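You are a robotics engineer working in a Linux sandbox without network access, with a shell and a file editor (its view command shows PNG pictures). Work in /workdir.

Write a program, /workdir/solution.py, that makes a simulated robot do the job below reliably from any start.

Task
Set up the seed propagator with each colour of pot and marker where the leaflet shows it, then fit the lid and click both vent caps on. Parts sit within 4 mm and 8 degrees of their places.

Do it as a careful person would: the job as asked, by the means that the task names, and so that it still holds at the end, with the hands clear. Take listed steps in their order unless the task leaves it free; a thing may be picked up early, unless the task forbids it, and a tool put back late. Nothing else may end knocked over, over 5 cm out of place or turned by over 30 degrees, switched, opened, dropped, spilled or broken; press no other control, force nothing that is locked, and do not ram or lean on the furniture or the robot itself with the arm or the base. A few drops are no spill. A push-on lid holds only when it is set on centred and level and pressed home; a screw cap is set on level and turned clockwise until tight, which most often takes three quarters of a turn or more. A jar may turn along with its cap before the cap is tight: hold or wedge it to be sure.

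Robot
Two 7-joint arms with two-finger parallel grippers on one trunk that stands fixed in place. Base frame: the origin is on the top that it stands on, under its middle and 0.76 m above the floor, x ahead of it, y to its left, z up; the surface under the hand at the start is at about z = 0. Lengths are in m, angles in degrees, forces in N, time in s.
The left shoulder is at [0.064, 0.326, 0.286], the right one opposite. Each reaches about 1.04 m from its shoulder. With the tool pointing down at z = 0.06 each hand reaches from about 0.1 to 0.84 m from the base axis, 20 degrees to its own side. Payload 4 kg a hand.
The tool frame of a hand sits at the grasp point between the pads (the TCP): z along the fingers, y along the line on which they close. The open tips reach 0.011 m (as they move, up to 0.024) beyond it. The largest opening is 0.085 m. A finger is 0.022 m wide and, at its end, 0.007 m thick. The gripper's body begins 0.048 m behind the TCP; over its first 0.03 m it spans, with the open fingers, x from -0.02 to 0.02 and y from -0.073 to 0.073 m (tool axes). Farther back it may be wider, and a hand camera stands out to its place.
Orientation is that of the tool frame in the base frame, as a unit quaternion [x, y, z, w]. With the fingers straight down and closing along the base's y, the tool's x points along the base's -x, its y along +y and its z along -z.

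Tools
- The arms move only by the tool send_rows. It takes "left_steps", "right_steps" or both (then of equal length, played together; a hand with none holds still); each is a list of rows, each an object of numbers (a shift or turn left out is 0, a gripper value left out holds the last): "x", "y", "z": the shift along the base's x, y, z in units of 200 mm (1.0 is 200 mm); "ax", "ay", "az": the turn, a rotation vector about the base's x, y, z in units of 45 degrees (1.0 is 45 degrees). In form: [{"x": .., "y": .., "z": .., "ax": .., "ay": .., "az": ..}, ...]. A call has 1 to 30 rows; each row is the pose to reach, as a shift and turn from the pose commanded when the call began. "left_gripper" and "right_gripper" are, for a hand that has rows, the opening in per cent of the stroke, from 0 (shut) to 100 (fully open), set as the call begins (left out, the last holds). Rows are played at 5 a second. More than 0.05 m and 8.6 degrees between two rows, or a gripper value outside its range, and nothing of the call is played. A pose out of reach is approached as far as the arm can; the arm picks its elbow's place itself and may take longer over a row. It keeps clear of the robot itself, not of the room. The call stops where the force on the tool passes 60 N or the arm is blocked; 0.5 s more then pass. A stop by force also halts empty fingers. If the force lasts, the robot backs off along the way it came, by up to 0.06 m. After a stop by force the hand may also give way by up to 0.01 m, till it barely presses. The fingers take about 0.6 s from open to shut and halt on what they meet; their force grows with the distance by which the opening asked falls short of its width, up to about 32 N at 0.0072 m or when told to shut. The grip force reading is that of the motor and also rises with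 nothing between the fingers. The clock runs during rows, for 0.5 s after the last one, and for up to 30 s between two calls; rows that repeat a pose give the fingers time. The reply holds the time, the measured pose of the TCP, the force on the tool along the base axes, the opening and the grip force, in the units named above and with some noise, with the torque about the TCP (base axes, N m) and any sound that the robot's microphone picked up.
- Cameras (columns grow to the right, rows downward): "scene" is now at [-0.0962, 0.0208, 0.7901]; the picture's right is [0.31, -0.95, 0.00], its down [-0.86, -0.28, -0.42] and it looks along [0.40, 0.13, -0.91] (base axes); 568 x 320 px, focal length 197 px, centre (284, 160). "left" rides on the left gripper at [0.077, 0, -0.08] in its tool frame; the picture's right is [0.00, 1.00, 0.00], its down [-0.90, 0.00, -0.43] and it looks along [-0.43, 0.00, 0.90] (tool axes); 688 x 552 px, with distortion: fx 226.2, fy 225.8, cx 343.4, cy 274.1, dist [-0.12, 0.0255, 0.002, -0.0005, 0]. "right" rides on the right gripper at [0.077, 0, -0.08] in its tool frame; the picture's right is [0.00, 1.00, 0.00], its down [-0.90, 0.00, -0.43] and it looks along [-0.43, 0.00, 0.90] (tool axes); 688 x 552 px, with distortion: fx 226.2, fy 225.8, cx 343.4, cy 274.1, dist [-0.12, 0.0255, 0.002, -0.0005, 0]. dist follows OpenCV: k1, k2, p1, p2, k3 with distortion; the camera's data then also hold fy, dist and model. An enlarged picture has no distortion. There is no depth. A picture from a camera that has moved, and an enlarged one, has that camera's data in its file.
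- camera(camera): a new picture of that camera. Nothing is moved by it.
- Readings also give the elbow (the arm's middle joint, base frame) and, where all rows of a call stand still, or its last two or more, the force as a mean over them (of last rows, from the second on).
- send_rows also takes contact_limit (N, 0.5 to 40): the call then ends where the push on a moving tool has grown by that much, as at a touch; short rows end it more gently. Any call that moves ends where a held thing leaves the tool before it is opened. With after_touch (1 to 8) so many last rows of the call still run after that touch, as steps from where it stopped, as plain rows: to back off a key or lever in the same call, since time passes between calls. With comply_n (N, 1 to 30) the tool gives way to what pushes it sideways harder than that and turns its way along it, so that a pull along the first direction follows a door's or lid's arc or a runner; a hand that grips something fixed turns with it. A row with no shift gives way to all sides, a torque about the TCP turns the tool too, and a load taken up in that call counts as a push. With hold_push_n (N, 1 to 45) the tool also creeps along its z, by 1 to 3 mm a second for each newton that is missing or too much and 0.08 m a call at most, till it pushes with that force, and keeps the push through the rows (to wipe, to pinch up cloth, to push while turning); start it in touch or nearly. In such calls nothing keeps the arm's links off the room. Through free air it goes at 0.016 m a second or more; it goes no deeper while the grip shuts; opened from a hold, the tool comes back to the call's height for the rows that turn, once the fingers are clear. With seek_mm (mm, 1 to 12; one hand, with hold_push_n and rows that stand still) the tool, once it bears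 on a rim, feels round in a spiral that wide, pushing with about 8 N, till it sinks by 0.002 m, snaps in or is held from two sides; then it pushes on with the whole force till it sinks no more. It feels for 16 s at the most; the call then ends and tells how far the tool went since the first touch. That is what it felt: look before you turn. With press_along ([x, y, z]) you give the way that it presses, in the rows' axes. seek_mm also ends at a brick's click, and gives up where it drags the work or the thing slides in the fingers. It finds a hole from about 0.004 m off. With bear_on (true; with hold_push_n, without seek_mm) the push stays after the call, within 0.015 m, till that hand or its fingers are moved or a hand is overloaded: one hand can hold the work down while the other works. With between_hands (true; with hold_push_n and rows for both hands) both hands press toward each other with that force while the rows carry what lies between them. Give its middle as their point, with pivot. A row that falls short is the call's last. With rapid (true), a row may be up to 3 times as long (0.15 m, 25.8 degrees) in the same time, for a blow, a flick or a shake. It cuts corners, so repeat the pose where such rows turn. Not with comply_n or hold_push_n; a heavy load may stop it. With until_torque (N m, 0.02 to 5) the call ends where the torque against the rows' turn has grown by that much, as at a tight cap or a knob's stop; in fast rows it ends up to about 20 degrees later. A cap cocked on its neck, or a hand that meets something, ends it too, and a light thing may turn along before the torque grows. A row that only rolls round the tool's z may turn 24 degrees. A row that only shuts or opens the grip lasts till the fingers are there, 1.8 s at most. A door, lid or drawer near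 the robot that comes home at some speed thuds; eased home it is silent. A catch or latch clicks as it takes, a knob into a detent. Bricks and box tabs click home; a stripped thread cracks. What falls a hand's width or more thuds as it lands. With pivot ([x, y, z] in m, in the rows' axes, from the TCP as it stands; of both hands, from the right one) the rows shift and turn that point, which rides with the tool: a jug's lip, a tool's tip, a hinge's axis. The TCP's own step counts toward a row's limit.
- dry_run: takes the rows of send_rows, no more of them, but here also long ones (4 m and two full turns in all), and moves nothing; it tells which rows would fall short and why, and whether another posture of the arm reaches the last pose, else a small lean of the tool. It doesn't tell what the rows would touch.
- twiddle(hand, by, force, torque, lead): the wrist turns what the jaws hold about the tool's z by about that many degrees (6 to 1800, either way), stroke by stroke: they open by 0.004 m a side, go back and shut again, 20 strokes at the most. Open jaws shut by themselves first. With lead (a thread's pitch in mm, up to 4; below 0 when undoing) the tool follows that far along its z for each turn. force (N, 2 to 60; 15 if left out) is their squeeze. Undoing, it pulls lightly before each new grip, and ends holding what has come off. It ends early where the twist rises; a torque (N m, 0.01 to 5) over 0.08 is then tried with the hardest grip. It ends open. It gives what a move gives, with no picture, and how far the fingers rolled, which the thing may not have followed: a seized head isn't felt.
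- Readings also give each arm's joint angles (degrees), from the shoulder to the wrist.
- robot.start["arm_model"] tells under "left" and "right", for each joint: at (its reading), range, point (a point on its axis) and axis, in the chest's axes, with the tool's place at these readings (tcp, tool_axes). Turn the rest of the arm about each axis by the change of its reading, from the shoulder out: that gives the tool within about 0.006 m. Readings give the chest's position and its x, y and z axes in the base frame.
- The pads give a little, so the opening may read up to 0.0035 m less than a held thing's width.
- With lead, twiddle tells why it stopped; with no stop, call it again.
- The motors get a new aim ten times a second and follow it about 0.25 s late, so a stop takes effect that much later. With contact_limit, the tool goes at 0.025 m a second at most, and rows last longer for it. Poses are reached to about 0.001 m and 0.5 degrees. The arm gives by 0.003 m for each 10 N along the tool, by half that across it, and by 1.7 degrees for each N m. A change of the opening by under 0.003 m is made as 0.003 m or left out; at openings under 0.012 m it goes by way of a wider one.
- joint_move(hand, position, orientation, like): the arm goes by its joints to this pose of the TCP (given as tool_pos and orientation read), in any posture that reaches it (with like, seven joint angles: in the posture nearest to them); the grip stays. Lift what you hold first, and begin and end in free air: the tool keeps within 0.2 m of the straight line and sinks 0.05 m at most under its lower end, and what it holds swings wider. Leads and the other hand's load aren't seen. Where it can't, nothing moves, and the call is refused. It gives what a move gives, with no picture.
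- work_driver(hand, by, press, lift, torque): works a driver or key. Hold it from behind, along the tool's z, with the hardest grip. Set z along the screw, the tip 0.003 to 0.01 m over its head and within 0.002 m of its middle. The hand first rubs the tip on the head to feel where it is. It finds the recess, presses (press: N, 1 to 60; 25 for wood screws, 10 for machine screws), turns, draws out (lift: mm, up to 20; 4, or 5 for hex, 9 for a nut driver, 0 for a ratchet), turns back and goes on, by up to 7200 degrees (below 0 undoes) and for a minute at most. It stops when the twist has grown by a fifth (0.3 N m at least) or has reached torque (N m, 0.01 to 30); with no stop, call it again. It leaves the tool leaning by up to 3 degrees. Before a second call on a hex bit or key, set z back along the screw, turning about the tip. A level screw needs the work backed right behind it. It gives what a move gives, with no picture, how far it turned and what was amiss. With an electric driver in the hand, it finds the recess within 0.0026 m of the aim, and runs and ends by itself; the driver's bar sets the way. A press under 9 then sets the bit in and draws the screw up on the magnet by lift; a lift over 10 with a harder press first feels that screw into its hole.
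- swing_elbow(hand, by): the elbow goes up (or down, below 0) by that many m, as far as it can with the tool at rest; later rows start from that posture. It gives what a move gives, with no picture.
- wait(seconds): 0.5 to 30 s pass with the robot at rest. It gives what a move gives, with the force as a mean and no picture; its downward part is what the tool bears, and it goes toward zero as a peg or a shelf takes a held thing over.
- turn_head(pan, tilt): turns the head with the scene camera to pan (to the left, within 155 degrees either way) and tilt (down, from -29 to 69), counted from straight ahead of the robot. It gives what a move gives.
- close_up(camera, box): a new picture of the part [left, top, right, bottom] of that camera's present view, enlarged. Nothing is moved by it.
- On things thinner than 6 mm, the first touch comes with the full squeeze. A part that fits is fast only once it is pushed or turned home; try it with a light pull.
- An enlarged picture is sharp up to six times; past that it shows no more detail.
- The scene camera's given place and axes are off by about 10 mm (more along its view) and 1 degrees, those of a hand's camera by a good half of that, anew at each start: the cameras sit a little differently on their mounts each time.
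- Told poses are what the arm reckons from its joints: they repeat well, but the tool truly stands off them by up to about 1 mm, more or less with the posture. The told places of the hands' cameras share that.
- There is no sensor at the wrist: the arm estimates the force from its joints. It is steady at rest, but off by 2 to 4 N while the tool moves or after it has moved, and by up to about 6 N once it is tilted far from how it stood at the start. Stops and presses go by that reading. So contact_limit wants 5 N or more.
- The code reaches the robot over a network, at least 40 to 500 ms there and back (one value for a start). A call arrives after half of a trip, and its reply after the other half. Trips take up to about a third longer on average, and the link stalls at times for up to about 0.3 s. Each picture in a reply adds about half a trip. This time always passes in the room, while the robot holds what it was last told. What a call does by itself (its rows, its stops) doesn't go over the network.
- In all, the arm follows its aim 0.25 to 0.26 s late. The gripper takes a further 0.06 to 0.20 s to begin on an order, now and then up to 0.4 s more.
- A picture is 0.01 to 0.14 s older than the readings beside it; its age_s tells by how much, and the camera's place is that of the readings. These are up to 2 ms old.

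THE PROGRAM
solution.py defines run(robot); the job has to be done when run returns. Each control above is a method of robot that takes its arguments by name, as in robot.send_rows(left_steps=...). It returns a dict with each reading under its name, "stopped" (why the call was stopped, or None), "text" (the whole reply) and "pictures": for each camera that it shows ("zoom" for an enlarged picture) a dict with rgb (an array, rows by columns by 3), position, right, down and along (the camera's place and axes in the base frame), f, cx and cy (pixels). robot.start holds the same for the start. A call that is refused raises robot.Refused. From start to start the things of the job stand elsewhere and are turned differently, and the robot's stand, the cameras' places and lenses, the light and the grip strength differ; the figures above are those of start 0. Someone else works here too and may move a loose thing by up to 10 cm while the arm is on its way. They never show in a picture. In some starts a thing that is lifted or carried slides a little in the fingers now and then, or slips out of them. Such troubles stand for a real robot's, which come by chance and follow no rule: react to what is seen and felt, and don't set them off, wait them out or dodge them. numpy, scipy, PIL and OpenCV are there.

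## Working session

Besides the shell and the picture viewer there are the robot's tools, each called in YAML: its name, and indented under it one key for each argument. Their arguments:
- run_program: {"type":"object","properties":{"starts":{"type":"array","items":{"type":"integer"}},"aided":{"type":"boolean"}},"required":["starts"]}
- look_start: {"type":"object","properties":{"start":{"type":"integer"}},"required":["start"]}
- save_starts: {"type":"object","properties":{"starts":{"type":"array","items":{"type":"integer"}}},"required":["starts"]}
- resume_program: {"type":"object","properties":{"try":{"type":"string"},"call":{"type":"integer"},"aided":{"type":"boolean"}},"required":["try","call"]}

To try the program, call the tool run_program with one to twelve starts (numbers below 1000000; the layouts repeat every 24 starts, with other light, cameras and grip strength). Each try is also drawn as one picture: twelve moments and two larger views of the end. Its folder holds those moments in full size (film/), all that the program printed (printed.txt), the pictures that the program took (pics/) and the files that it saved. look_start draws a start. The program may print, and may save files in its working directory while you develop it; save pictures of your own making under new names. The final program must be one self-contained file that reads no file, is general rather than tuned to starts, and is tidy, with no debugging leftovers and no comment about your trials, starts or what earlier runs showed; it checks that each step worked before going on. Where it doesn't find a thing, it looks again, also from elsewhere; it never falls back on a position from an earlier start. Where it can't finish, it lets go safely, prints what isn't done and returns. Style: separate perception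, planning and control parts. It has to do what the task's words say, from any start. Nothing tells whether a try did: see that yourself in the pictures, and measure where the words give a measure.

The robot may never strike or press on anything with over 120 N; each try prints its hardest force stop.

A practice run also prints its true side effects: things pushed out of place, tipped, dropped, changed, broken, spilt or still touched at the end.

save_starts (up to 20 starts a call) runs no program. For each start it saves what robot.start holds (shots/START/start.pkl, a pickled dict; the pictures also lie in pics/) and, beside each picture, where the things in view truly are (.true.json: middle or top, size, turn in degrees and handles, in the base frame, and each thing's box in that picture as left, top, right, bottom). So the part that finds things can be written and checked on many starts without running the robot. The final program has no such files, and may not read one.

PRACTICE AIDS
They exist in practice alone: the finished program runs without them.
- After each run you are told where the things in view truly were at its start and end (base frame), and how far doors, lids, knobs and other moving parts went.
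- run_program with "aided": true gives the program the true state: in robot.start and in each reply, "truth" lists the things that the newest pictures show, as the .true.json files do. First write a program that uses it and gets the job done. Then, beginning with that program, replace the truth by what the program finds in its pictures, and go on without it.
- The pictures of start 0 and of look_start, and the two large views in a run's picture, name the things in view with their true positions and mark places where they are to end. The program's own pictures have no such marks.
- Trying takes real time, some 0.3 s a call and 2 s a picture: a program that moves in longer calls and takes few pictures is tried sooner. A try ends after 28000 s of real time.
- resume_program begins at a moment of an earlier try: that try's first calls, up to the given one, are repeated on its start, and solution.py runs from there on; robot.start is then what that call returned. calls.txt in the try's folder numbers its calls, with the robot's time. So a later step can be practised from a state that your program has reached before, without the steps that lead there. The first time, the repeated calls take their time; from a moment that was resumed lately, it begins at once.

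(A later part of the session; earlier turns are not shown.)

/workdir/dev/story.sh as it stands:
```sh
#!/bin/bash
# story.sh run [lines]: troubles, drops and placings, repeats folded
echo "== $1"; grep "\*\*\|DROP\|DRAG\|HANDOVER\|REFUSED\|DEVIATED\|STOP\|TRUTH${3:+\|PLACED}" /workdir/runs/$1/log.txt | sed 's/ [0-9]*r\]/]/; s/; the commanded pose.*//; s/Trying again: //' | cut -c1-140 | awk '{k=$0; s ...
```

```bash
cd /workdir; cat src/c_things.py
```

```text
DOWN = pose(np.diag([-1.0, 1.0, -1.0]))
ACROSS = turn(Z, 90 * DEG)
ENDWAYS = pose(np.transpose([Y, Z, X]))
WIDEST = 85 * MM
PAD_HALF = 11 * MM


def tip_reach(opening):
    """How far the finger tips reach beyond the tool's point; the fingers swing on 57 mm links."""
    return min(np.sqrt(57.2 ** 2 - (opening / MM / 2 - 4.9) ** 2) - 32, 24.5) * MM


def pads(opening):
    half, tip = opening / 2, tip_reach(opening)
    return [Block((-PAD_HALF, side * half, tip - 0.044), (PAD_HALF, side * (half + 0.0075), tip)) for side in (-1, 1)]


def knuckles(opening):
    half, tip = opening / 2, tip_reach(opening)
    links = [Block((-0.0195, side * max(half - 0.005, 0), tip - 0.07), (0.0195, side * (half + 0.031), tip - 0.044))
             for side in (-1, 1)]
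    wide = max(half + 0.031, 0.063)
    return links + [Block((-0.02, -0.04, -0.08), (0.02, 0.04, -0.048)), Block((-0.02, -wide, -0.11), (0.02, wide, -0.06))]


HOUSING = [Block((-0.056, -0.038, -0.145), (0.04, 0.038, -0.078)), Block((-0.045, -0.045, -0.18), (0.09, 0.045, -0.14))]
CAMERA_CASE = Block((0.04, -0.023, -0.118), (0.1, 0.023, -0.072))
MAST = Body("mast", np.eye(4), [Tube(0.047, 0, 0.09), Block((-0.11, -0.03, 0.06), (0.06, 0.03, 0.105)),
                                Block((-0.2, -0.03, 0.1), (0.025, 0.03, 0.7))])


class Hold:
    """A way to hold a thing: the tool's pose in the thing's frame, and the width between the pads.

    The fingers lean by so much from the thing's z. The pinch is where they cross it: at that height, so far inset
    from their tips and aside of their middle. A grazing hold has only a corner of each pad on a flat thing that lies.
    """

    def __init__(self, width, height, lean, inset=10 * MM, facing=np.eye(4), aside=0.0):
        self.width, self.narrowest, self.lean, self.grazing = width, 0.88 * width - MM, lean, inset < 0
        self.pinch = shift(x=aside, z=tip_reach(width) - inset)
        self.frame = shift(z=height) @ facing @ turn(Y, -lean) @ DOWN @ inverse(self.pinch)
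        self.cost = 0.25 * abs(lean) / DEG + 10 * (inset < 10 * MM)

    @classmethod
    def up_to(cls, width, limit, lean, facing=np.eye(4)):
        """The hold in which the pads come along the thing's z as far as the given height."""
        ahead = 10 * MM * np.cos(lean) + PAD_HALF * abs(np.sin(lean)) * np.sign(np.cos(lean))
        return cls(width, limit + ahead, lean, facing=facing)

    @classmethod
    def by_corner(cls, width, height, lean, facing):
        return cls(width, height, lean, -3 * MM, facing, -PAD_HALF * np.sign(np.round(np.sin(2 * lean), 3)))


def leans(most, least=0):
    return [angle * DEG for angle in range(-most, most + 1, 15) if abs(angle) >= least]


def tipped(angle, count):
    return [spin @ turn(Y, angle * DEG) for spin in spins(count)]


def pot_shape():
    foot, wall, collar, bore, heel, neck, top, soil = np.array([23, 26.2, 28, 24.4, 2, 42, 54, 48]) * MM
    profile = [(0, 0), (foot - MM, 0), (foot, heel), (wall, neck), (collar, neck), (collar, top), (bore, top), (bore, soil)]
    heights = np.linspace(heel, neck, 4)
    solids = [Tube(radius, low, high) for radius, low, high in zip(np.linspace(foot, wall, 4), heights, heights[1:])]
    holds = [Hold(2 * collar, (neck + top) / 2, lean, inset=17 * MM) for lean in leans(90)]
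    holds += [Hold(2 * collar, (neck + top) / 2, lean, inset=7 * MM) for lean in leans(90, 75)]
    holds += [Hold(51 * MM, 24 * MM, lean, inset=8 * MM) for lean in leans(135, 90)]
    holds += [Hold(top, top / 2, 90 * DEG, inset=6 * MM, facing=ENDWAYS)]
    return Shape(sweep(profile, circle(), bare=(6,)), solids + [Tube(foot - MM, 0, heel), Tube(collar, neck, top, bore)],
                 rests=[np.eye(4)] + tipped(17, 8) + tipped(83, 16) + tipped(180, 1), stands=[np.eye(4)] + tipped(83, 8),
                 slants=tipped(38, 12) + tipped(60, 16) + tipped(108, 16) + tipped(135, 12) + tipped(160, 8),
                 cones=[(foot, heel, wall, neck), (collar, neck, collar, top)], soil=(bore, soil), turns=24, holds=holds)


def cap_shape():
    radius, bore, depth, wall, top = np.array([19, 15, 11, 14.6, 16.2]) * MM
    profile = [(0, depth), (bore, depth), (bore, 0), (radius, 0), (radius, wall)]
    profile += [(ring * MM, top) for ring in (14.1, 12.1, 10.4, 5.5, 3.9, 0)]
    holds = [Hold.up_to(2 * radius, 3 * MM, lean) for lean in leans(45)]
    holds += [Hold.up_to(2 * radius, top - 4 * MM, lean) for lean in leans(180, 135)]
    holds += [Hold(2 * radius, wall / 2, lean) for lean in leans(90, 90)]
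    stands = [np.eye(4)] + tipped(90, 8) + tipped(180, 1)
    return Shape(sweep(profile, circle(step=1.5 * MM), [1] * 6 + [DARK, 1, DARK, 1]),
                 [Tube(radius, 0, wall, bore), Tube(radius, depth, wall)], hull=[Tube(radius, 0, top)],
                 rests=stands + tipped(25, 8), slants=tipped(55, 8) + tipped(125, 8) + tipped(155, 8), stands=stands,
                 cones=[(radius, 0, radius, wall)], turns=24, holds=holds)


def marker_shape():
    """It is held by its edges, so that the hand's camera faces it."""
    stem, label, neck, top, half = np.array([6, 19, 56.7, 80, 1.5]) * MM
    outline = [(-stem, 0), (stem, 0), (stem, neck), (label, neck), (label, top), (-label, top), (-label, neck), (-stem, neck)]
    solids = [Block((-stem, -half, 0), (stem, half, neck + MM)), Block((-label, -half, neck), (label, half, top))]
    holds = [Hold.up_to(2 * label, neck + 3 * MM, lean, ACROSS) for lean in leans(45)]
    holds += [Hold.by_corner(2 * side, height * MM, lean, ACROSS)
              for side, height in ((label, 73), (stem, 38), (stem, 14)) for lean in leans(135, 45 if side == stem else 30)]
    holds += [Hold.by_corner(top - neck, (neck + top) / 2, side * lean * DEG, shift(x=x * MM) @ ENDWAYS)
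              for lean, x in ((60, 13), (90, 19), (120, 13)) for side in (-1, 1)]
    holds += [Hold(2 * stem, 25 * MM, lean * DEG, facing=ACROSS) for lean in (-90, 90, 180)]
    lying = turn(X, 90 * DEG)
    return Shape(plate(outline, half, 14), solids, rests=spins(12, 0.5) + [spin @ lying for spin in spins(24)],
                 slants=[spin @ turn(X, angle * DEG) for angle in (35, 65, 115, 140) for spin in spins(24)],
                 stands=[spin @ lying for spin in spins(8)], turns=2, holds=holds)


def fence(half_x, half_y, width, low, high):
    """Four walls round a rectangle."""
    return [wall for side in (-1, 1) for wall in (
        Block((side * half_x, -half_y, low), (side * (half_x - width), half_y, high)),
        Block((-half_x, side * half_y, low), (half_x, side * (half_y - width), high)))]


LID_TOP = 101.4 * MM
NECKS = [(0.0, 75 * MM), (0.0, -75 * MM)]


def lid_shape():
    half_x, half_y, rail, under, over = np.array([95, 118, 3.5, 97.6, 101.1]) * MM
    outer, inner, neck, chamfer = np.array([14.9, 10.4, 112, 1.5]) * MM
    grip_x, grip_y, grip_top = np.array([7.8, 25.6, 126]) * MM
    edges = sweep([(-rail, under), (0, under), (0, over), (-rail, over), (-rail, over - MM)], rectangle(half_x, half_y))
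    edges += sweep([(-grip_x, LID_TOP), (0, LID_TOP), (0, grip_top), (-grip_x, grip_top)],
                   rectangle(grip_x, grip_y, step=STEP, corner=2.5 * MM))
    raised = [Block((-grip_x, -grip_y, LID_TOP), (grip_x, grip_y, grip_top))]
    for at in NECKS:
        edges += sweep([(inner, LID_TOP), (outer, LID_TOP), (outer, neck - chamfer), (outer - chamfer, neck),
                        (inner, neck), (inner, LID_TOP), (outer, LID_TOP)], circle(at))
        raised += [Tube(outer, LID_TOP, neck - chamfer, inner, at), Tube(outer - chamfer, LID_TOP, neck, inner, at)]
    return Shape(edges, raised + fence(half_x, half_y, rail, under, over), rests=spins(36, 0.5), turns=2,
                 slants=[spin @ turn(axis, angle * DEG) for angle in (14, 28, 42, 90) for axis in compass(4) for spin in spins(15, 0.5)],
                 hull=raised + [Block((-half_x, -half_y, 0), (half_x, half_y, LID_TOP))],
                 holds=[Hold.up_to(2 * grip_x, LID_TOP + 4 * MM, lean, ACROSS) for lean in leans(45)])


FLOOR = 16.4 * MM
RINGS = [(side * 44 * MM, row * MM) for row in (74, -34) for side in (-1, 1)]
SLOTS = [(side * 44 * MM, row * MM) for row in (25, -83) for side in (-1, 1)]


def base_shape():
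    """x runs to the base's right and y to its back; each slot lies in front of its ring."""
    half_x, half_y, rim, rim_top, rim_chamfer = np.array([101.5, 124.5, 5.3, 26.9, 2.9]) * MM
    outer, inner, ring_top, chamfer = np.array([29.25, 24.4, 34, 2]) * MM
    slot_x, slot_y, slot_top = np.array([10.5, 6, 31.8]) * MM
    edges = sweep([(-rim, 0), (0, 0), (0, rim_top), (rim_chamfer - rim, rim_top), (-rim, rim_top - rim_chamfer),
                   (-rim, FLOOR), (-2 * rim, FLOOR)], rectangle(half_x, half_y))
    solids = [Block((-half_x, -half_y, 0), (half_x, half_y, FLOOR))] + fence(half_x, half_y, rim - MM, 0, rim_top)
    for at in RINGS:
        edges += sweep([(outer + rim, FLOOR), (outer, FLOOR), (outer, ring_top), (inner + chamfer, ring_top),
                        (inner, ring_top - chamfer), (inner, FLOOR), (inner - rim, FLOOR)], circle(at, 2 * STEP))
        solids += [Tube(outer, FLOOR, ring_top - chamfer, inner, at), Tube(outer, FLOOR, ring_top, inner + chamfer, at)]
    for x, y in SLOTS:
        edges += sweep([(rim, FLOOR), (0, FLOOR), (0, slot_top), (-chamfer, slot_top)],
                       rectangle(slot_x, slot_y, (x, y), STEP, MM))
        solids.append(Block((x - slot_x, y - slot_y, FLOOR), (x + slot_x, y + slot_y, slot_top)))
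    return Shape(edges, solids, rests=spins(48))


def board_shape():
    half_x, half_y = 0.13, 0.15
    return Shape(sweep([(-0.01, 0), (0, 0), (0, BOARD_TOP), (-0.01, BOARD_TOP)], rectangle(half_x, half_y)),
                 [Block((-half_x, -half_y, 0), (half_x, half_y, BOARD_TOP))], rests=spins(24, 0.5), turns=2, floor=0,
                 tolerance=2.5 * MM)


def leaflet_shape():
    """x runs to the reader's right and z up the page. Only its lowest part stands out against the bench."""
    half, height, low, thick = 0.21, 0.297, 0.1, MM
    edges = plate([(-half, 0), (half, 0), (half, low), (-half, low)], thick, 40)
    return Shape([part for part in edges if part["point"][:, 2].min() < low - MM], [Block((-half, -thick, 0), (half, thick, low))],
                 rests=[turn(Z, yaw * DEG) @ turn(X, -27 * DEG) for yaw in range(-110, -69, 4)],
                 hull=[Block((-half, -thick, 0), (half, thick, height))], floor=MM)


POT, CAP, MARKER, LID = pot_shape(), cap_shape(), marker_shape(), lid_shape()
BASE, BOARD, LEAFLET = base_shape(), board_shape(), leaflet_shape()
CAP_OVER = turned_about(np.eye(4), turn(X, np.pi), CAP.solids[0].middle)
HOLDER = Block((-0.011, -0.0065, 0), (0.011, 0.0065, 0.014))
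PERCHES = (0.035, 0.07, 0.115)  # heights at which a fallen part may be caught: by the rings, the pots, the lid
COLOURS = ("red", "white", "blue", "yellow")
BENCH_DEPTH, BENCH_LENGTH = 0.665, 1.29


class Thing:
    """One thing. Its frame is None until it is found; it rides along with its carrier, a hand or another thing."""

    def __init__(self, name, shape, colour):
        self.name, self.shape, self.colour = name, shape, colour
        self.carrier = self.local = None
        self.lost, self.fallen = True, False

    @property
    def frame(self):
        return self.local if self.carrier is None else self.carrier.frame @ self.local

    @frame.setter
    def frame(self, frame):
        self.local = frame if self.carrier is None else inverse(self.carrier.frame) @ frame

    def ride_on(self, carrier):
        frame, self.carrier = self.frame, carrier
        self.frame = frame

    @property
    def middle(self):
        return move(self.frame, self.shape.middle)

    @property
    def corners(self):
        return move(self.frame, self.shape.corners)

    def body(self, frame=None):
        return Body(self.name, self.frame if frame is None else frame, self.shape.hull)


class Seat:
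    """A place for a part: its pose on its host (or on the bench), and how far above that the two first meet."""

    def __init__(self, host, local, entry=0.0):
        self.host, self.local, self.entry = host, local, entry

    @property
    def frame(self):
        return self.local if self.host is None else self.host.frame @ self.local


class Bench:
    """What is known of the bench, the things on it and the room round it."""

    def __init__(self):
        self.base, self.lid = Thing("base", BASE, "green"), Thing("lid", LID, "green")
        self.leaflet = Thing("leaflet", LEAFLET, "white")
        self.boards = [Thing(f"board {number}", BOARD, "board") for number in (1, 2)]
        self.pots = {colour: Thing(f"{colour} pot", POT, colour) for colour in COLOURS}
        self.markers = {colour: Thing(f"{colour} marker", MARKER, colour) for colour in COLOURS}
        self.caps = [Thing(f"vent cap {number}", CAP, "orange") for number in (1, 2)]
        self.contents = [*self.pots.values(), *self.markers.values()]
        self.parts = [*self.contents, self.lid, *self.caps]
        self.things = [self.base, self.lid, self.leaflet, *self.contents, *self.caps, *self.boards]
        self.holders = []
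        self.ends = (-0.6, 0.5)     # to the right and left; the nearest that they can be, until they are seen
        self.unsafe_below = 0.14    # what has not been seen may be as high as the lid

    def bodies(self, without=()):
        return [thing.body() for thing in self.things if thing.frame is not None and thing not in without] + self.holders

    def beyond_boards(self, points):
        """How far each point lies outside the nearest board, seen from above; negative over a board."""
        return np.min([(np.abs(move(inverse(board.frame), points)) - BOARD.corners.max(axis=0))[:, :2].max(axis=1)
                       for board in self.boards if board.frame is not None] + [np.ones(len(points))], axis=0)

    def unsunk(self, shape, frame):
        """The pose raised by as much as it has a thing sunk into the top or a board."""
        corners = move(frame, shape.corners)
        depths = BOARD_TOP * (self.beyond_boards(corners) < -4 * MM) - corners[:, 2]
        return raised(frame, np.clip(depths.max(), 0, 5 * MM))

    def seats(self, pots, markers):
        """Each part's seat, in the order of the work, given the colours that go into the rings and slots."""
        seats = {self.pots[colour]: Seat(self.base, shift(*at, FLOOR), 18 * MM) for colour, at in zip(pots, RINGS)}
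        seats.update({self.markers[colour]: Seat(self.base, shift(*at, FLOOR), 15.5 * MM) for colour, at in zip(markers, SLOTS)})
        seats[self.lid] = Seat(self.base, shift(z=FLOOR), 10.5 * MM)
        seats.update({cap: Seat(self.lid, shift(*at, LID_TOP), 10.5 * MM) for cap, at in zip(self.caps, NECKS)})
        return seats

    def room(self):
        """The top, the walls at its ends and back, and the space taken by what hangs on them."""
        loose = [part.corners[:, 1] for part in self.parts if part.frame is not None and part.carrier is None]
        taken = np.clip(np.concatenate([self.ends, *loose]), self.ends[0] - 0.04, self.ends[1] + 0.04)
        right, left = taken.min(), taken.max()
        spaces = {"top": ((-1, -2, -1), (2, 2, 0)), "back wall": ((BENCH_DEPTH, -2, 0), (2, 2, 2)),
                  "left wall": ((-1, left, 0), (2, 2, 2)), "right wall": ((-1, -2, 0), (2, right, 2)),
                  "drawers": ((0.52, -2, 0.31), (2, 2, 2)), "shelf": ((0.46, -2, 0.83), (2, 2, 2)),
                  "blackboard": ((-1, left - 0.035, 0.42), (2, 2, 2)), "rack": ((-1, -2, 0.2), (-0.01, -0.39, 2)),
                  "cabinet": ((0.24, -2, 0.52), (2, right + 0.175, 2))}
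        if self.leaflet.frame is None:
            spaces["back of the bench"] = ((0.45, -2, 0), (2, 2, 0.22))
        return [MAST] + [Body(name, np.eye(4), [Block(*corners)]) for name, corners in spaces.items()]
```

```bash
cd /workdir; cat src/g_planning.py
```

```text
# ======================================================================================
# Planning
# ======================================================================================

BACK_OFF = 0.075    # the height from which the hand looks at a thing and goes straight down
TRANSIT = 0.012     # room to spare on the way from place to place
GAPS = np.array([7, 4.5, 3]) * MM   # between each pad and a thing that is to be taken, as far as there is room
PUT_GAP = 4.5 * MM  # between each pad and a thing that has been let go
TOUCHING = -4 * MM  # the room to spare that stands for a touch, with all margins used up
DETOUR = 70         # the cost of passing a thing from hand to hand, in the units of all other costs
CRAMPED = 400       # the cost of working with less than the usual margins
LEVEL = 0.02        # the most that the tool's z may rise; above that, joint_move does not keep to the posture asked
MEETING_SPOTS = [(0.38, 0, 0.25), (0.38, -0.1, 0.25), (0.3, 0.12, 0.25), (0.3, -0.12, 0.25)]
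CAMERA_AT = np.array([0.077, 0, -0.08])

Grasp = namedtuple("Grasp", "cost arm hold opening tool posture")
Drag = namedtuple("Drag", "cost arm stroke tool posture")


class Chain:
    """The joints of one arm. Angles are in radians, and every method takes a stack of postures or poses."""

    def __init__(self, model, chest):
        self.points, self.axes = move(chest, model["point"]), unit(model["axis"]) @ chest[:3, :3].T
        self.tool = chest @ pose(Rotation.from_matrix(np.transpose(model["tool_axes"])).as_matrix(), model["tcp"])
        self.at, (self.low, self.high) = np.radians(model["at"]), np.radians(model["range"]).T
        self.upper, self.fore = np.linalg.norm(self.points[[3, 5]] - self.points[[1, 3]], axis=1)
        self.hand = np.linalg.norm(self.tool[:3, 3] - self.points[5])
        self.shoulder = np.r_[self.points[0, :2], self.points[1, 2]]

    def forward(self, joints):
        """The tool's pose, and a point on each joint's axis and that axis."""
        frames, points, axes = np.tile(np.eye(4), (len(joints), 1, 1)), [], []
        for point, axis, angles in zip(self.points, self.axes, (joints - self.at).T):
            points.append(frames[:, :3, :3] @ point + frames[:, :3, 3])
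            axes.append(frames[:, :3, :3] @ axis)
            step = np.tile(np.eye(4), (len(joints), 1, 1))
            step[:, :3, :3] = Rotation.from_rotvec(angles[:, None] * axis).as_matrix()
            step[:, :3, 3] = point - step[:, :3, :3] @ point
            frames = frames @ step
        return frames @ self.tool, np.stack(points, axis=1), np.stack(axes, axis=1)

    def guess(self, frames):
        """Postures with the elbow up that nearly reach the poses."""
        reach = frames[:, :3, 3] - self.hand * frames[:, :3, 2] - self.shoulder
        span = np.clip(np.linalg.norm(reach, axis=1), 0.2, self.upper + self.fore - 0.01)
        joints = np.zeros((len(frames), 7))
        joints[:, 0] = np.sign(self.axes[0, 2]) * np.arctan2(reach[:, 1], reach[:, 0])
        joints[:, 1] = angle_between(reach, Z) - np.arccos((self.upper ** 2 + span ** 2 - self.fore ** 2) / (2 * self.upper * span))
        joints[:, 3] = np.arccos((span ** 2 - self.upper ** 2 - self.fore ** 2) / (2 * self.upper * self.fore))
        tools, _, axes = self.forward(joints)
        basis = np.stack([np.cross(axes[:, 5], axes[:, 4]), axes[:, 5], axes[:, 4]], axis=2)
        rest = basis.transpose(0, 2, 1) @ frames[:, :3, :3] @ tools[:, :3, :3].transpose(0, 2, 1) @ basis
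        roll = np.arctan2(rest[:, 1, 2], rest[:, 0, 2])
        flip = np.abs(roll) > 110 * DEG
        joints[:, 4] = roll + np.pi * flip
        joints[:, 5] = np.arccos(np.clip(rest[:, 2, 2], -1, 1)) * np.where(flip, -1, 1)
        joints[:, 6] = np.sign(dots(axes[:, 4], axes[:, 6])) * np.arctan2(rest[:, 2, 1], -rest[:, 2, 0]) + np.pi * flip
        return (joints + np.pi) % (2 * np.pi) - np.pi

    def solve(self, frames, seeds=None):
        """The postures next to the seeds that reach the poses with the upper arm's roll kept, and which do."""
        joints = self.guess(frames) if seeds is None else np.array(np.broadcast_to(seeds, (len(frames), 7)))
        for _ in range(12):
            tools, points, axes = self.forward(joints)
            turns = Rotation.from_matrix(frames[:, :3, :3] @ tools[:, :3, :3].transpose(0, 2, 1)).as_rotvec()
            miss = np.c_[frames[:, :3, 3] - tools[:, :3, 3], 0.3 * turns]
            effect = np.concatenate([np.cross(axes, tools[:, None, :3, 3] - points), 0.3 * axes], axis=2)
            effect[:, 2] = 0
            step = (effect @ np.linalg.solve(effect.transpose(0, 2, 1) @ effect + 1e-5 * np.eye(6), miss[..., None]))[..., 0]
            joints += step / np.maximum(np.abs(step).max(axis=1, keepdims=True) / 0.4, 1)
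        within = (joints > self.low + 2 * DEG) & (joints < self.high - 2 * DEG)
        return joints, (np.abs(miss).max(axis=1) < 1e-4) & within.all(axis=1)

    def strain(self, joints):
        """A cost for postures near a joint's limit or with the elbow or wrist nearly straight."""
        play = np.minimum(joints - self.low, self.high - joints)
        play = np.c_[play, np.abs(joints[:, 5]) - 8 * DEG, joints[:, 3] - 15 * DEG]
        return 40 * (np.maximum(1 - play / (14 * DEG), 0) ** 2).sum(axis=1)


@lru_cache(maxsize=64)
def hand_probes(*openings):
    """Points on the hand with the fingers at each of these openings, and the room that each point needs."""
    groups = [(HOUSING + [CAMERA_CASE], 0.035, 0.01), (knuckles(max(openings)), 0.02, 0.004)]
    groups += [(pads(opening), 0.008, MM) for opening in openings]
    points = [np.concatenate([block.surface(spacing) for block in blocks]) for blocks, spacing, _ in groups]
    return np.concatenate(points), np.concatenate([np.full(len(part), group[2]) for part, group in zip(points, groups)])


def spare(distances, needs):
    """How much more room there is than is needed; from 0 down to TOUCHING as the margin is used up."""
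    return np.maximum(distances - needs, 0) + TOUCHING * ramp(distances, needs, 0) + np.minimum(distances, 0)


def clearances(chain, joints, bodies, openings, load=None, ample=0.04):
    """The room to spare between an arm, with the points of its load, and each body; the last row is to itself."""
    tools, points, _ = chain.forward(joints)
    probes, needs = hand_probes(*np.round(openings, 3))
    if load is not None:
        probes, needs = np.r_[probes, load], np.r_[needs, np.full(len(load), 2 * MM)]
    middle = (probes.min(axis=0) + probes.max(axis=0)) / 2
    reach = np.max(np.linalg.norm(probes - middle, axis=1) + needs)
    probes, middles = move(tools, probes), move(tools, middle[None])[:, 0]
    corners = [points[:, 1], points[:, 3], points[:, 5], tools[:, :3, 3] - 0.2 * tools[:, :3, 2]]
    links = np.concatenate([np.linspace(a, b, 7, axis=1)[:, 1:] for a, b in zip(corners, corners[1:])], axis=1)
    rooms = []
    for body in bodies:
        room = spare(body.distance(links, exact_within=0.11) - np.repeat([0.055, 0.05, 0.045], 6), 0.01).min(axis=1)
        near = body.distance(middles, exact_within=0) < reach + ample
        if near.any():
            room[near] = np.minimum(room[near], spare(body.distance(probes[near], exact_within=ample), needs).min(axis=1))
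        rooms.append(room)
    own = [distance_to_line(probes[:, ::3], points[:, None, 1], end) for end in (points[:, None, 3], chain.shoulder * (1, 1, 0))]
    return np.minimum(rooms + [spare(np.minimum(*own) - 0.055, needs[::3]).min(axis=1)], ample)


def crowding(room, ample=0.015):
    """The cost of having only so much room to spare."""
    return 60 * (1 - np.minimum(room / ample, 1)) ** 2


def receptions(shape, local, width):
    """The cost, by hold and by turn, of taking over a thing that sits so in the other hand."""
    wide, costs = width + 2 * PUT_GAP, np.full((len(shape.holds), len(shape.turns)), np.inf)
    giver = Body("hand", np.eye(4), pads(width) + pads(wide) + knuckles(wide) + HOUSING + [CAMERA_CASE])
    for index, hold in enumerate(shape.holds):
        if not hold.grazing:
            probes, needs = hand_probes(hold.width, hold.width + 2 * PUT_GAP)
            room = (giver.distance(move(local @ np.array(shape.turns) @ hold.frame, probes), 0.02) - needs).min(axis=1)
            costs[index] = np.where(room > 3 * MM, crowding(room, 0.01), np.inf)
    return costs


@lru_cache
def pairings(shape):
    """The cost of passing a thing from each of its holds to each other one."""
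    return np.array([receptions(shape, inverse(hold.frame), hold.width).min(axis=1) for hold in shape.holds])


def grow_trees(ends, draw, clear, stride=20 * DEG):
    """A path between two postures, found by growing a tree from each toward random postures; or None."""
    trees = [[[end]] for end in ends]

    def nearest(tree, posture):
        return tree[np.argmin(np.linalg.norm(np.array([branch[-1] for branch in tree]) - posture, axis=1))]

    for side in [0, 1] * 500:
        aim = draw()
        branch = nearest(trees[side], aim)
        tip = branch[-1] + stride * unit(aim - branch[-1])
        if clear(branch[-1], tip):
            trees[side].append(branch + [tip])
            other = nearest(trees[1 - side], tip)
            if clear(tip, other[-1]):
                return (branch + [tip] + other[::-1])[::1 - 2 * side]
    return None


def straightened(path, clear):
    """The path without its start and without the postures that can be passed by."""
    kept = [0]
    while kept[-1] < len(path) - 1:
        ahead = range(len(path) - 1, kept[-1] + 1, -1)
        kept.append(next((index for index in ahead if clear(path[kept[-1]], path[index])), kept[-1] + 1))
    return [path[index] for index in kept[1:]]


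def rise_to_carry(shape, frame):
    """How far to lift a thing so that it passes over the pots, and the lid over the markers too."""
    return max((0.115 if shape is LID else 0.09) - move(frame, shape.corners)[:, 2].min(), 0.04)


class Planner:
    """Chooses holds, places, camera views and the ways between them. It moves nothing."""

    def __init__(self, bench, arms):
        self.bench, self.arms = bench, arms
        self.chance, self.doubt = np.random.default_rng(0), 0
        self.shunned = {arm: [] for arm in arms}    # postures that the arm could not get to
        self.homes = {arm: arm.chain.solve((shift(0.36, arm.chain.shoulder[1], 0.3) @ turn(Z, np.pi) @ DOWN)[None])[0][0] for arm in arms}

    def home(self, arm, roll=None):
        """A posture with the hand high above the bench in front of its own shoulder."""
        return np.r_[self.homes[arm][:6], np.clip(arm.joints[6], -2, 2) if roll is None else roll]

    def reluctance(self, arm, joints):
        """Costs for postures that are far from the present one, across the other arm's place or like a shunned one.

        A random part grows with the doubt, so that a step that failed is tried in another way.
        """
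        across = -np.sign(arm.chain.shoulder[1]) * arm.chain.forward(joints)[0][:, 1, 3]
        costs = 0.04 * np.abs(joints - arm.joints).max(axis=1) / DEG + 150 * np.maximum(across - 0.2, 0)
        for posture in self.shunned[arm]:
            costs += 80 * (np.abs(joints - posture).max(axis=1) < 20 * DEG)
        return costs + self.chance.uniform(0, 12 * self.doubt, len(joints))

    def obstacles(self, arm, without=(), now=False):
        """What is in an arm's way, now or once the other arm has gone home, as it will unless it holds something else."""
        other = arm.other
        posture = other.joints if now or other.load not in (None, *without) else self.home(other)
        riders = [cap for cap in self.bench.caps if cap.carrier is not None and cap.carrier is arm.load]
        return self.bench.room() + self.bench.bodies([*without, arm.load, *riders]) + other.bodies(posture)

    def airspace(self, arm, without=(), now=False):
        """The obstacles for a hand that is on its way or looks about."""
        low_air = Body("low air", np.eye(4), [Block((-1, -2, -1), (2, 2, self.bench.unsafe_below))])
        return self.obstacles(arm, without, now) + [low_air]

    def route(self, arm, goal):
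        """Postures to go through, one after the other, that take the arm to the goal clear of everything."""
        ends, bodies = np.array([arm.joints, goal]), self.airspace(arm, now=True)
        load = None if arm.load is None else move(arm.load.local, arm.load.shape.surface)
        need = np.minimum(clearances(arm.chain, ends, bodies, [arm.opening], load).min(axis=1) - 3 * MM, TRANSIT)
        highest = max(arm.chain.forward(ends)[0][:, 2, 2].max(), 0) + LEVEL

        def clear(*path):
            samples = [np.linspace(a, b, int(np.abs(b - a).max() / (2.5 * DEG)) + 3) for a, b in zip(path, path[1:])]
            samples = np.concatenate(samples)
            return (arm.chain.forward(samples)[0][:, 2, 2].max() <= highest
                    and np.all(clearances(arm.chain, samples, bodies, [arm.opening], load).min(axis=1) >= need))

        if clear(*ends):
            return [goal]
        for rise in (0.03, 0.06, 0.1, 0.15):
            joints, reached = arm.chain.solve(raised(arm.chain.forward(ends)[0], rise), ends)
            for detour in (joints[:1], joints[1:], joints) if reached.all() else ():
                if clear(ends[0], *detour, goal):
                    return [*detour, goal]
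        corners = np.array([*ends, self.home(arm, goal[6])])
        spread = np.array([30, 20, 0, 25, 40, 30, 50]) * DEG
        limits = (np.maximum(corners.min(axis=0) - spread, arm.chain.low + 3 * DEG),
                  np.minimum(corners.max(axis=0) + spread, arm.chain.high - 3 * DEG))
        path = grow_trees(ends, lambda: self.chance.uniform(*limits), clear)
        if path is None:
            raise Trouble(f"no clear way for the {arm.side} arm")
        return straightened(path, clear)

    def rate(self, arm, frames, openings, bodies, rise):
        """The cost of working at each tool pose, coming from above and leaving upward by so much.

        Returns the costs, endless where it cannot be done, and the postures when backed off and when raised.
        """
        costs = np.where((frames[:, 2, 2] < -0.2) & (np.abs(frames[:, 2, 1]) < 0.55), 0.3 * (np.pi - tilt_of(frames)) / DEG, np.inf)
        (tight, overdrawn, strain), postures = np.outer((0.015, 0, 0), np.ones(len(frames))), [arm.chain.guess(frames)]
        flat = np.array([body.name == "top" or body.name.startswith("board") for body in bodies] + [False])
        for station in (frames, backed(frames, BACK_OFF / 3), backed(frames, BACK_OFF), raised(frames, rise)):
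            live = np.flatnonzero(np.isfinite(costs))
            postures.append(postures[-1].copy())
            if len(live):
                postures[-1][live], reached = arm.chain.solve(station[live], postures[-2][live])
                steady = np.abs(postures[-1] - postures[1])[live].max(axis=1) < 45 * DEG
                costs[live[~(reached & steady)]] = np.inf
                live = live[reached & steady]
            if len(live):
                room = clearances(arm.chain, postures[-1][live], bodies, openings)
                overdrawn[live] = np.maximum(overdrawn[live], room.min(axis=0) / TOUCHING)
                costs[overdrawn > 0.9] = np.inf
                tight[live] = np.minimum(tight[live], room[~flat].min(axis=0))
                strain[live] = np.maximum(strain[live], arm.chain.strain(postures[-1][live]))
        costs += crowding(tight) + CRAMPED * (overdrawn > 0) + 200 * overdrawn + strain + self.reluctance(arm, postures[3])
        return costs, postures[3], postures[4]

    def _holds(self, arm, thing, frame, gap, extra=(), without=()):
        """The costs of every hold of a thing at this pose, by hold and by turn, with the tool's poses and postures."""
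        shape, bodies = thing.shape, self.obstacles(arm, [thing, *without]) + list(extra)
        frame = self.bench.unsunk(shape, frame)
        tools = np.array([frame @ np.array(shape.turns) @ hold.frame for hold in shape.holds])
        widths, count = np.array([hold.width for hold in shape.holds]), len(shape.turns)
        costs, postures = np.zeros((len(widths), count)), np.zeros((len(widths), count, 7))
        for width in set(widths):
            rated = self.rate(arm, tools[widths == width].reshape(-1, 4, 4), [width, width + 2 * gap], bodies,
                              rise_to_carry(shape, frame))
            costs[widths == width], postures[widths == width] = rated[0].reshape(-1, count), rated[1].reshape(-1, count, 7)
        return costs + [[hold.cost] for hold in shape.holds], tools, postures

    def takings(self, arm, thing, frame, gap, extra=(), without=()):
        """The same for picking a thing up; only one that lies flat can be taken by a grazing hold."""
        costs, tools, postures = self._holds(arm, thing, frame, gap, extra, without)
        costs[[hold.grazing and abs(frame[2, 1]) < 0.8 for hold in thing.shape.holds]] = np.inf
        return costs + 12 * (GAPS[0] - gap) / MM, tools, postures

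    def effort(self, thing, frame, without=()):
        """The least cost of picking a thing up from a pose, were some other things gone."""
        return min(self.takings(arm, thing, frame, gap, (), without)[0].min() for arm in self.arms for gap in GAPS[1:])

    def blockers(self, thing):
        """The parts that have to be set aside to make room for the hands at a thing; none if that is of no use."""
        bench, limit = self.bench, min(self.effort(thing, thing.frame) - CRAMPED / 2, 2 * CRAMPED)
        movable = [part for part in bench.parts if part is not thing and not part.lost and part.carrier is not bench.lid
                   and (part.shape.round or part.carrier is bench.base) and part.body().distance(thing.middle[None])[0] < 0.12]
        least = self.effort(thing, thing.frame, movable)
        if least >= limit:
            return []
        for part in sorted(movable, key=lambda part: (part.shape.round, -np.linalg.norm(part.middle - thing.middle))):
            others = [other for other in movable if other is not part]
            if self.effort(thing, thing.frame, others) < least + CRAMPED / 3:
                movable = others
        return movable[::-1]

    def onward(self, thing, goal, extra, changes):
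        """For each arm, the cost of putting a thing at a pose from each hold, with at most so many changes of hands."""
        costs = {arm: self._holds(arm, thing, goal, PUT_GAP, extra)[0].min(axis=1) for arm in self.arms}
        for _ in range(changes):
            costs = {arm: np.minimum(costs[arm], DETOUR + (pairings(thing.shape) + costs[arm.other]).min(axis=1))
                     for arm in self.arms}
        return costs

    def grasp(self, thing, start, goal, extra=()):
        """The best way, if any, to take a thing at one pose such that it can be put at another."""
        options = []
        for (arm, onward), gap in itertools.product(self.onward(thing, goal, extra, changes=2).items(), GAPS):
            costs, tools, postures = self.takings(arm, thing, start, gap, extra)
            costs += onward[:, None]
            best = np.unravel_index(np.argmin(costs), costs.shape)
            hold = thing.shape.holds[best[0]]
            options.append(Grasp(costs[best], arm, hold, hold.width + 2 * gap, tools[best], postures[best]))
        return min((option for option in options if np.isfinite(option.cost)), key=lambda option: option.cost, default=None)

    def dock(self, arm, tools, thing):
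        """The cost of sliding along the tool to each pose in mid air, and the postures there and when backed off."""
        near, reached = arm.chain.solve(tools)
        far, fine = arm.chain.solve(tools @ shift(z=-BACK_OFF), near)
        live = reached & fine & (np.abs(far - near).max(axis=1) < 30 * DEG) & (tools[:, 2, 2] < LEVEL)
        costs = np.zeros(len(tools))
        bodies = [body for body in self.airspace(arm, [thing]) if not body.name.startswith(arm.other.side + " hand")]
        for joints in (near, far):
            if live.any():
                room = clearances(arm.chain, joints[live], bodies, [WIDEST]).min(axis=0)
                costs[live] += np.where(room > TRANSIT, crowding(room, 0.04) + arm.chain.strain(joints[live]), np.inf) / 2
        return np.where(live, costs + self.reluctance(arm, near), np.inf), near, far

    def handover(self, giver, goal):
        """The posture in which a hand holds out its load, and how the other one takes it for the goal; or None.

        The taking tool's pose is given in the thing's frame.
        """
        thing, taker, options = giver.load, giver.other, []
        shape, ways = thing.shape, [spin @ turn(Y, lean * DEG) @ DOWN for spin in spins(8) for lean in (25, 55, 78, 90)]
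        tools = np.array([shift(*spot) @ way @ roll for spot in MEETING_SPOTS for way in ways for roll in spins(12)])
        offered, postures, _ = self.dock(giver, tools, thing)
        tools, postures, offered = (column[np.isfinite(offered)] for column in (tools, postures, offered))
        takings = receptions(shape, thing.local, giver.opening) + self.onward(thing, goal, (), changes=1)[taker][:, None]
        for flat in np.argsort(takings, axis=None)[:min(np.isfinite(takings).sum(), 16)]:
            hold, spin = shape.holds[flat // len(shape.turns)], shape.turns[flat % len(shape.turns)]
            costs, near, far = self.dock(taker, tools @ thing.local @ spin @ hold.frame, thing)
            costs += takings.flat[flat] + offered
            options += [(Grasp(costs[index], taker, hold, hold.width + 2 * PUT_GAP, spin @ hold.frame, far[index]),
                         near[index], postures[index]) for index in np.flatnonzero(np.isfinite(costs))]
        for grasp, near, posture in sorted(options, key=lambda option: option[0].cost)[:50]:
            if clearances(taker.chain, np.array([near, grasp.posture]), giver.bodies(posture)[:-2], [WIDEST]).min() > 0.02:
                return posture, grasp
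        return None

    def delivery(self, arm, seat):
        """The seat with the held thing turned as suits the arm best, and the posture above it; or None."""
        shape = arm.load.shape
        costs, _, postures = self.rate(arm, seat.frame @ np.array(shape.turns) @ inverse(arm.load.local),
                                       [arm.opening, arm.opening + 2 * PUT_GAP], self.obstacles(arm), rise_to_carry(shape, seat.frame))
        best = np.argmin(costs)
        return (Seat(seat.host, seat.local @ shape.turns[best], seat.entry), postures[best]) if np.isfinite(costs[best]) else None

    def pokes(self, arm, thing, slopes):
        """Tool poses, leaning by these angles, with the shut finger tips on a thing; their costs, and the postures above."""
        tools = np.array([spin @ turn(Y, slope) @ DOWN @ roll for slope in slopes for spin in spins(8 if slope else 1)
                          for roll in spins(12)])
        tips = move(tools, np.concatenate([pad.corners() for pad in pads(0)]))
        lowest = tips[..., 2:] < tips[..., 2:].min(axis=1, keepdims=True) + MM
        top = move(self.bench.unsunk(thing.shape, thing.frame), thing.shape.corners)[:, 2].max()
        tools[:, :3, 3] = np.r_[thing.middle[:2], top + MM] - (tips * lowest).sum(axis=1) / lowest.sum(axis=1)
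        costs, postures, _ = self.rate(arm, tools, [0], self.obstacles(arm, [thing]), 0.04)
        best = np.argsort(costs)[:min(np.isfinite(costs).sum(), 40)]
        return tools[best], costs[best], postures[best]

    def drags(self, arm, thing):
        """The strokes by which the shut finger tips can drag a thing without it or the arm meeting anything."""
        bodies, points = self.obstacles(arm, [thing]), move(raised(thing.frame, 5 * MM), thing.shape.surface)
        needs = [min(body.distance(points).min(), 0) - MM for body in bodies]
        tools, start_costs, postures = self.pokes(arm, thing, np.radians([0, 15, 30, 45, 60]))
        for way in compass(12) if len(tools) else ():
            costs = start_costs
            for stroke in np.outer((0.012, 0.028, 0.048, 0.07), way):
                costs = np.maximum(costs, self.rate(arm, shift(*stroke) @ tools, [0], bodies, 0.04)[0])
                if np.isinf(costs).all() or any(body.distance(points + stroke).min() < need for body, need in zip(bodies, needs)):
                    break
                yield Drag(costs.min(), arm, stroke, tools[np.argmin(costs)], postures[np.argmin(costs)])

    def drag(self, thing):
        """The best stroke, if any, to get a thing to where it can be taken, or at least toward a free place."""
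        if thing.shape is LID or (thing.shape is MARKER and np.ptp(thing.corners[:, 2]) > 0.045):
            return None
        aim = next(self.free_places(thing), self.bench.base.frame)[:3, 3]

        @lru_cache
        def prospect(*stroke):
            effort = self.effort(thing, shift(*stroke) @ thing.frame)
            return min(effort, 2 * CRAMPED) + 2000 * np.linalg.norm(aim - thing.middle - stroke)

        options = [option for arm in self.arms for option in self.drags(arm, thing)]
        return min(options, key=lambda option: option.cost + prospect(*option.stroke), default=None)

    def free_places(self, thing):
        """Points just above the bare top or a board, as poses, the roomiest and nearest first."""
        spots = np.array([(x, y, 0) for x in np.arange(0.1, 0.55, 0.02) for y in np.arange(-0.44, 0.6, 0.02)])
        radius = max(np.linalg.norm(move(stand, thing.shape.corners)[:, :2], axis=1).max() for stand in thing.shape.stands)
        room, beyond = np.full(len(spots), 0.1), self.bench.beyond_boards(spots)
        spots[beyond < 0, 2] = BOARD_TOP
        for body in self.bench.room()[:1] + self.bench.bodies([thing, *self.bench.boards]):
            room = np.minimum(room, body.distance(spots + 0.02 * Z) - radius)
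        free = (np.abs(beyond) > radius + 5 * MM) & (spots[:, 1] < self.bench.ends[1] - 0.1) & (room > 0.015)
        merit = np.where(free, room - 0.1 * np.linalg.norm(spots - thing.middle, axis=1), -np.inf)
        while np.isfinite(merit).any():
            spot = spots[np.argmax(merit)]
            merit[np.linalg.norm(spots - spot, axis=1) < 0.06] = -np.inf
            yield shift(*spot + 2 * MM * Z)

    def stopover(self, thing, goal, extra=()):
        """A free place to which a thing can be brought and from which it gets to its goal past the extra bodies; or None."""
        places = (Seat(None, spot @ thing.shape.stands[0]) for spot in itertools.islice(self.free_places(thing), 18))
        return next((place for place in places if self.grasp(thing, place.frame, goal, extra)
                     and (thing.carrier in self.arms or self.grasp(thing, thing.frame, place.frame))), None)

    def drop_off(self, arm):
        """The posture above a free place where the held thing can be put down, if need be turned as it is; or None."""
        shape = arm.load.shape
        spots = list(itertools.islice(self.free_places(arm.load), 9))
        stands = shape.stands + [shape.resting(spin @ pose(arm.load.frame[:3, :3])) for spin in spins(4)]
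        plans = (self.delivery(arm, Seat(None, spot @ stand)) for stand in stands for spot in spots)
        return next((plan[1] for plan in plans if plan), None)

    def lookouts(self, near=()):
        """Points to look at, each with a way to look: round the given points first, then all over the bench."""
        for way, point in itertools.product([0 * Z, *compass(3)], near):
            yield point * (1, 1, 0), unit(0.5 * way - Z)
        for way, x, y in itertools.product(compass(4)[[0, 2, 1, 3]], (0.3, 0.14, 0.47), (0.33, 0, -0.33)):
            yield np.array([x, y, 0]), unit(0.45 * way - Z)

    def view(self, arms, points, distance, wishes, without=()):
        """An arm and a posture from which its camera sees the points, looking about along one of the wished ways."""
        target, options = np.mean(points, axis=0), []
        tools = np.array([spin @ turn(Y, -lean) @ DOWN for lean in leans(60) for spin in spins(18)])
        rays = tools[:, :3, :3] @ unit((-0.15, 0, 1))
        tools[:, :3, 3] = target - distance * rays - tools[:, :3, :3] @ CAMERA_AT
        off = angle_between(rays[:, None], np.atleast_2d(wishes)).min(axis=1) / DEG
        tools, rays, off = tools[off < 50], rays[off < 50], off[off < 50]
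        for arm in arms:
            joints, possible = arm.chain.solve(tools)
            if not possible.any():
                continue
            joints, count = joints[possible], possible.sum()
            room = clearances(arm.chain, joints, self.airspace(arm), [arm.opening]).min(axis=0)
            eyes = np.repeat(target - distance * rays[possible], len(points), axis=0)
            hidden = np.any([body.cuts(np.tile(points, (count, 1)), eyes, shrink=MM)
                             for body in self.obstacles(arm, without) + arm.bodies()[:1]], axis=0).reshape(count, -1)
            costs = (off[possible] + 100 * hidden.mean(axis=1) + arm.chain.strain(joints) + crowding(room, 0.04) / 2
                     + self.reluctance(arm, joints))
            options += [(cost, arm, posture) for cost, free, posture in zip(costs, room, joints) if free > TRANSIT]
        if not options:
            raise Trouble("there is no place to look from")
        return min(options, key=lambda option: option[0])[1:]
```

```bash
cd /workdir; dev/story.sh 021_start168 80 p
```

```text
== 021_start168
[91 167s]   DROP yellow pot [326.3 498.4 116.5] 0.00
[93 170s] ** the yellow pot has slipped from the fingers.
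[101 184s] ** the yellow pot is not where it was.
[126 224s] PLACED yellow pot 0.3 mm 0.0 deg
[149 259s] PLACED blue pot 0.6 mm 0.0 deg
[155 271s] ** the white pot is not where it was.
[178 306s] PLACED white pot 0.4 mm 0.0 deg
[189 326s]   DROP red pot [342.1 286.1 116.9] 0.04
[191 328s] ** the red pot has slipped from the fingers.
[199 348s] ** the red pot is not where it was.
[221 382s] PLACED red pot 0.4 mm 0.0 deg
[231 399s]   DROP yellow marker [398.7 283.  130.1] 0.00
[233 402s] ** the yellow marker has slipped from the fingers.
[247 430s] ** the fingers met something on the way to the yellow marker.
      x2
[304 521s] PLACED yellow marker 1.3 mm 0.4 deg
[315 542s] ** the blue marker has moved.
[326 559s]   DROP blue marker [344.5 357.9 128.3] 0.91
[328 561s] ** the blue marker has slipped from the fingers.
[342 593s]   TRUTH moved white marker [0.397, 0.222, 0.05] -> [0.403, 0.222, 0.05] 6
[344 595s]   TRUTH moved blue marker [0.377, 0.318, 0.017] -> [0.374, 0.308, 0.017] 84
[344 595s]   TRUTH moved white marker [0.403, 0.222, 0.05] -> [0.397, 0.222, 0.05] 5
[346 598s]   TRUTH moved white marker [0.397, 0.222, 0.05] -> [0.403, 0.222, 0.05] 5
[346 598s] ** the fingers do not close on the blue marker.
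[350 603s] ** the blue marker is not where it was.
[360 617s]   TRUTH moved white marker [0.403, 0.222, 0.05] -> [0.397, 0.222, 0.05] 5
[361 618s]   STOP send_rows stopped in row 2 (left hand): the held thing left the tool
[361 618s] ** the blue marker has slipped from the fingers.
[378 645s] ** the fingers do not close on the blue marker.
[382 650s] ** the blue marker is not where it was.
[394 667s] HANDOVER blue marker from left to w38 l15 cost 82
[396 675s]   STOP joint_move stopped (left hand): the held thing left the tool
[396 675s] ** the blue marker has slipped from the fingers.
[396 675s] ** Putting off the blue marker.
[397 677s]   TRUTH moved blue marker [0.297, 0.04, 0.028] -> [0.292, 0.044, 0.025] 83
[408 696s]   STOP joint_move stopped (left hand): the held thing left the tool
[408 696s] ** the white marker has slipped from the fingers.
[409 697s]   TRUTH moved white marker [0.332, 0.183, 0.011] -> [0.334, 0.173, 0.006] 86
[417 714s] DRAG white marker [333.9 171.2  12.8] tilt 79 ('left', array([24.2, 14. ]), 15, 27)
[422 738s] ** the white marker is not where it was.
[426 744s] DRAG white marker [335.1 173.   -2.4] tilt 90 ('left', array([-28.,   0.]), 15, 32)
[430 764s] ** the white marker is not where it was.
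[436 773s] DRAG white marker [335.7 170.8  10.6] tilt 77 ('left', array([-12.,   0.]), 30, 25)
[441 796s] ** the white marker is not where it was.
[457 834s]   TRUTH moved red marker [0.403, 0.346, 0.05] -> [0.399, 0.346, 0.05] 0
[459 836s] HANDOVER white marker from left to w12 l180 cost 119
[478 872s] HANDOVER white marker from right to w38 l0 cost 56
[511 945s] PLACED white marker 0.6 mm 0.1 deg
[533 979s] PLACED red marker 1.7 mm 0.1 deg
[550 1009s] ** the fingers do not close on the blue marker.
[568 1047s]   STOP joint_move stopped (left hand): the held thing left the tool
[568 1047s] ** the red pot has slipped from the fingers.
[569 1049s]   TRUTH moved red pot [0.303, 0.364, 0.036] -> [0.281, 0.387, 0.036] 83
[598 1114s] PLACED red pot 2.1 mm 0.0 deg
[617 1145s] ** the fingers do not close on the blue marker.
[629 1162s] HANDOVER blue marker from right to w12 l180 cost 97
[638 1180s] ** the blue marker cannot be made out in the hand.
[639 1180s] HANDOVER blue marker from right to w12 l180 cost 101
[657 1213s] HANDOVER blue marker from left to w38 l15 cost 66
[691 1271s] PLACED blue marker 0.7 mm 0.3 deg
[718 1316s] PLACED red pot 0.7 mm 0.0 deg
[742 1353s]   DROP lid [312.3 -76.2 183.1] 0.57
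[744 1356s] ** the lid has slipped from the fingers.
[757 1384s]   TRUTH moved base [0.284, 0.051, 0.017] -> [0.285, 0.014, 0.093] 15
[757 1384s]   TRUTH moved yellow pot [0.36, 0.092, 0.043] -> [0.36, 0.061, 0.108] 15
[757 1384s]   TRUTH moved yellow marker [0.312, 0.093, 0.056] -> [0.312, 0.068, 0.12] 21
[757 1384s]   TRUTH moved blue pot [0.356, 0.003, 0.043] -> [0.357, -0.024, 0.131] 15
[757 1384s]   TRUTH moved blue marker [0.307, 0.006, 0.056] -> [0.307, -0.016, 0.142] 21
[757 1384s]   TRUTH moved white pot [0.252, 0.097, 0.043] -> [0.252, 0.064, 0.106] 15
[757 1384s]   TRUTH moved white marker [0.204, 0.098, 0.056] -> [0.203, 0.072, 0.117] 21
[757 1384s]   TRUTH moved red pot [0.248, 0.008, 0.043] -> [0.249, -0.02, 0.129] 15
[757 1384s]   TRUTH moved red marker [0.2, 0.011, 0.056] -> [0.199, -0.012, 0.14] 21
[759 1388s]   TRUTH moved base [0.286, 0.012, 0.093] -> [0.28, -0.192, 0.082] 18
[759 1388s]   TRUTH moved yellow pot [0.361, 0.06, 0.108] -> [0.348, -0.134, 0.095] 18
[759 1388s]   TRUTH moved yellow marker [0.313, 0.068, 0.119] -> [0.299, -0.132, 0.105] 24
[759 1388s]   TRUTH moved blue pot [0.358, -0.025, 0.132] -> [0.356, -0.217, 0.122] 18
[759 1388s]   TRUTH moved blue marker [0.308, -0.017, 0.143] -> [0.306, -0.216, 0.132] 24
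[759 1388s]   TRUTH moved white pot [0.253, 0.063, 0.105] -> [0.241, -0.145, 0.092] 18
[759 1388s]   TRUTH moved white marker [0.205, 0.072, 0.116] -> [0.191, -0.143, 0.103] 24
[759 1388s]   TRUTH moved red pot [0.25, -0.021, 0.129] -> [0.249, -0.228, 0.119] 18
```

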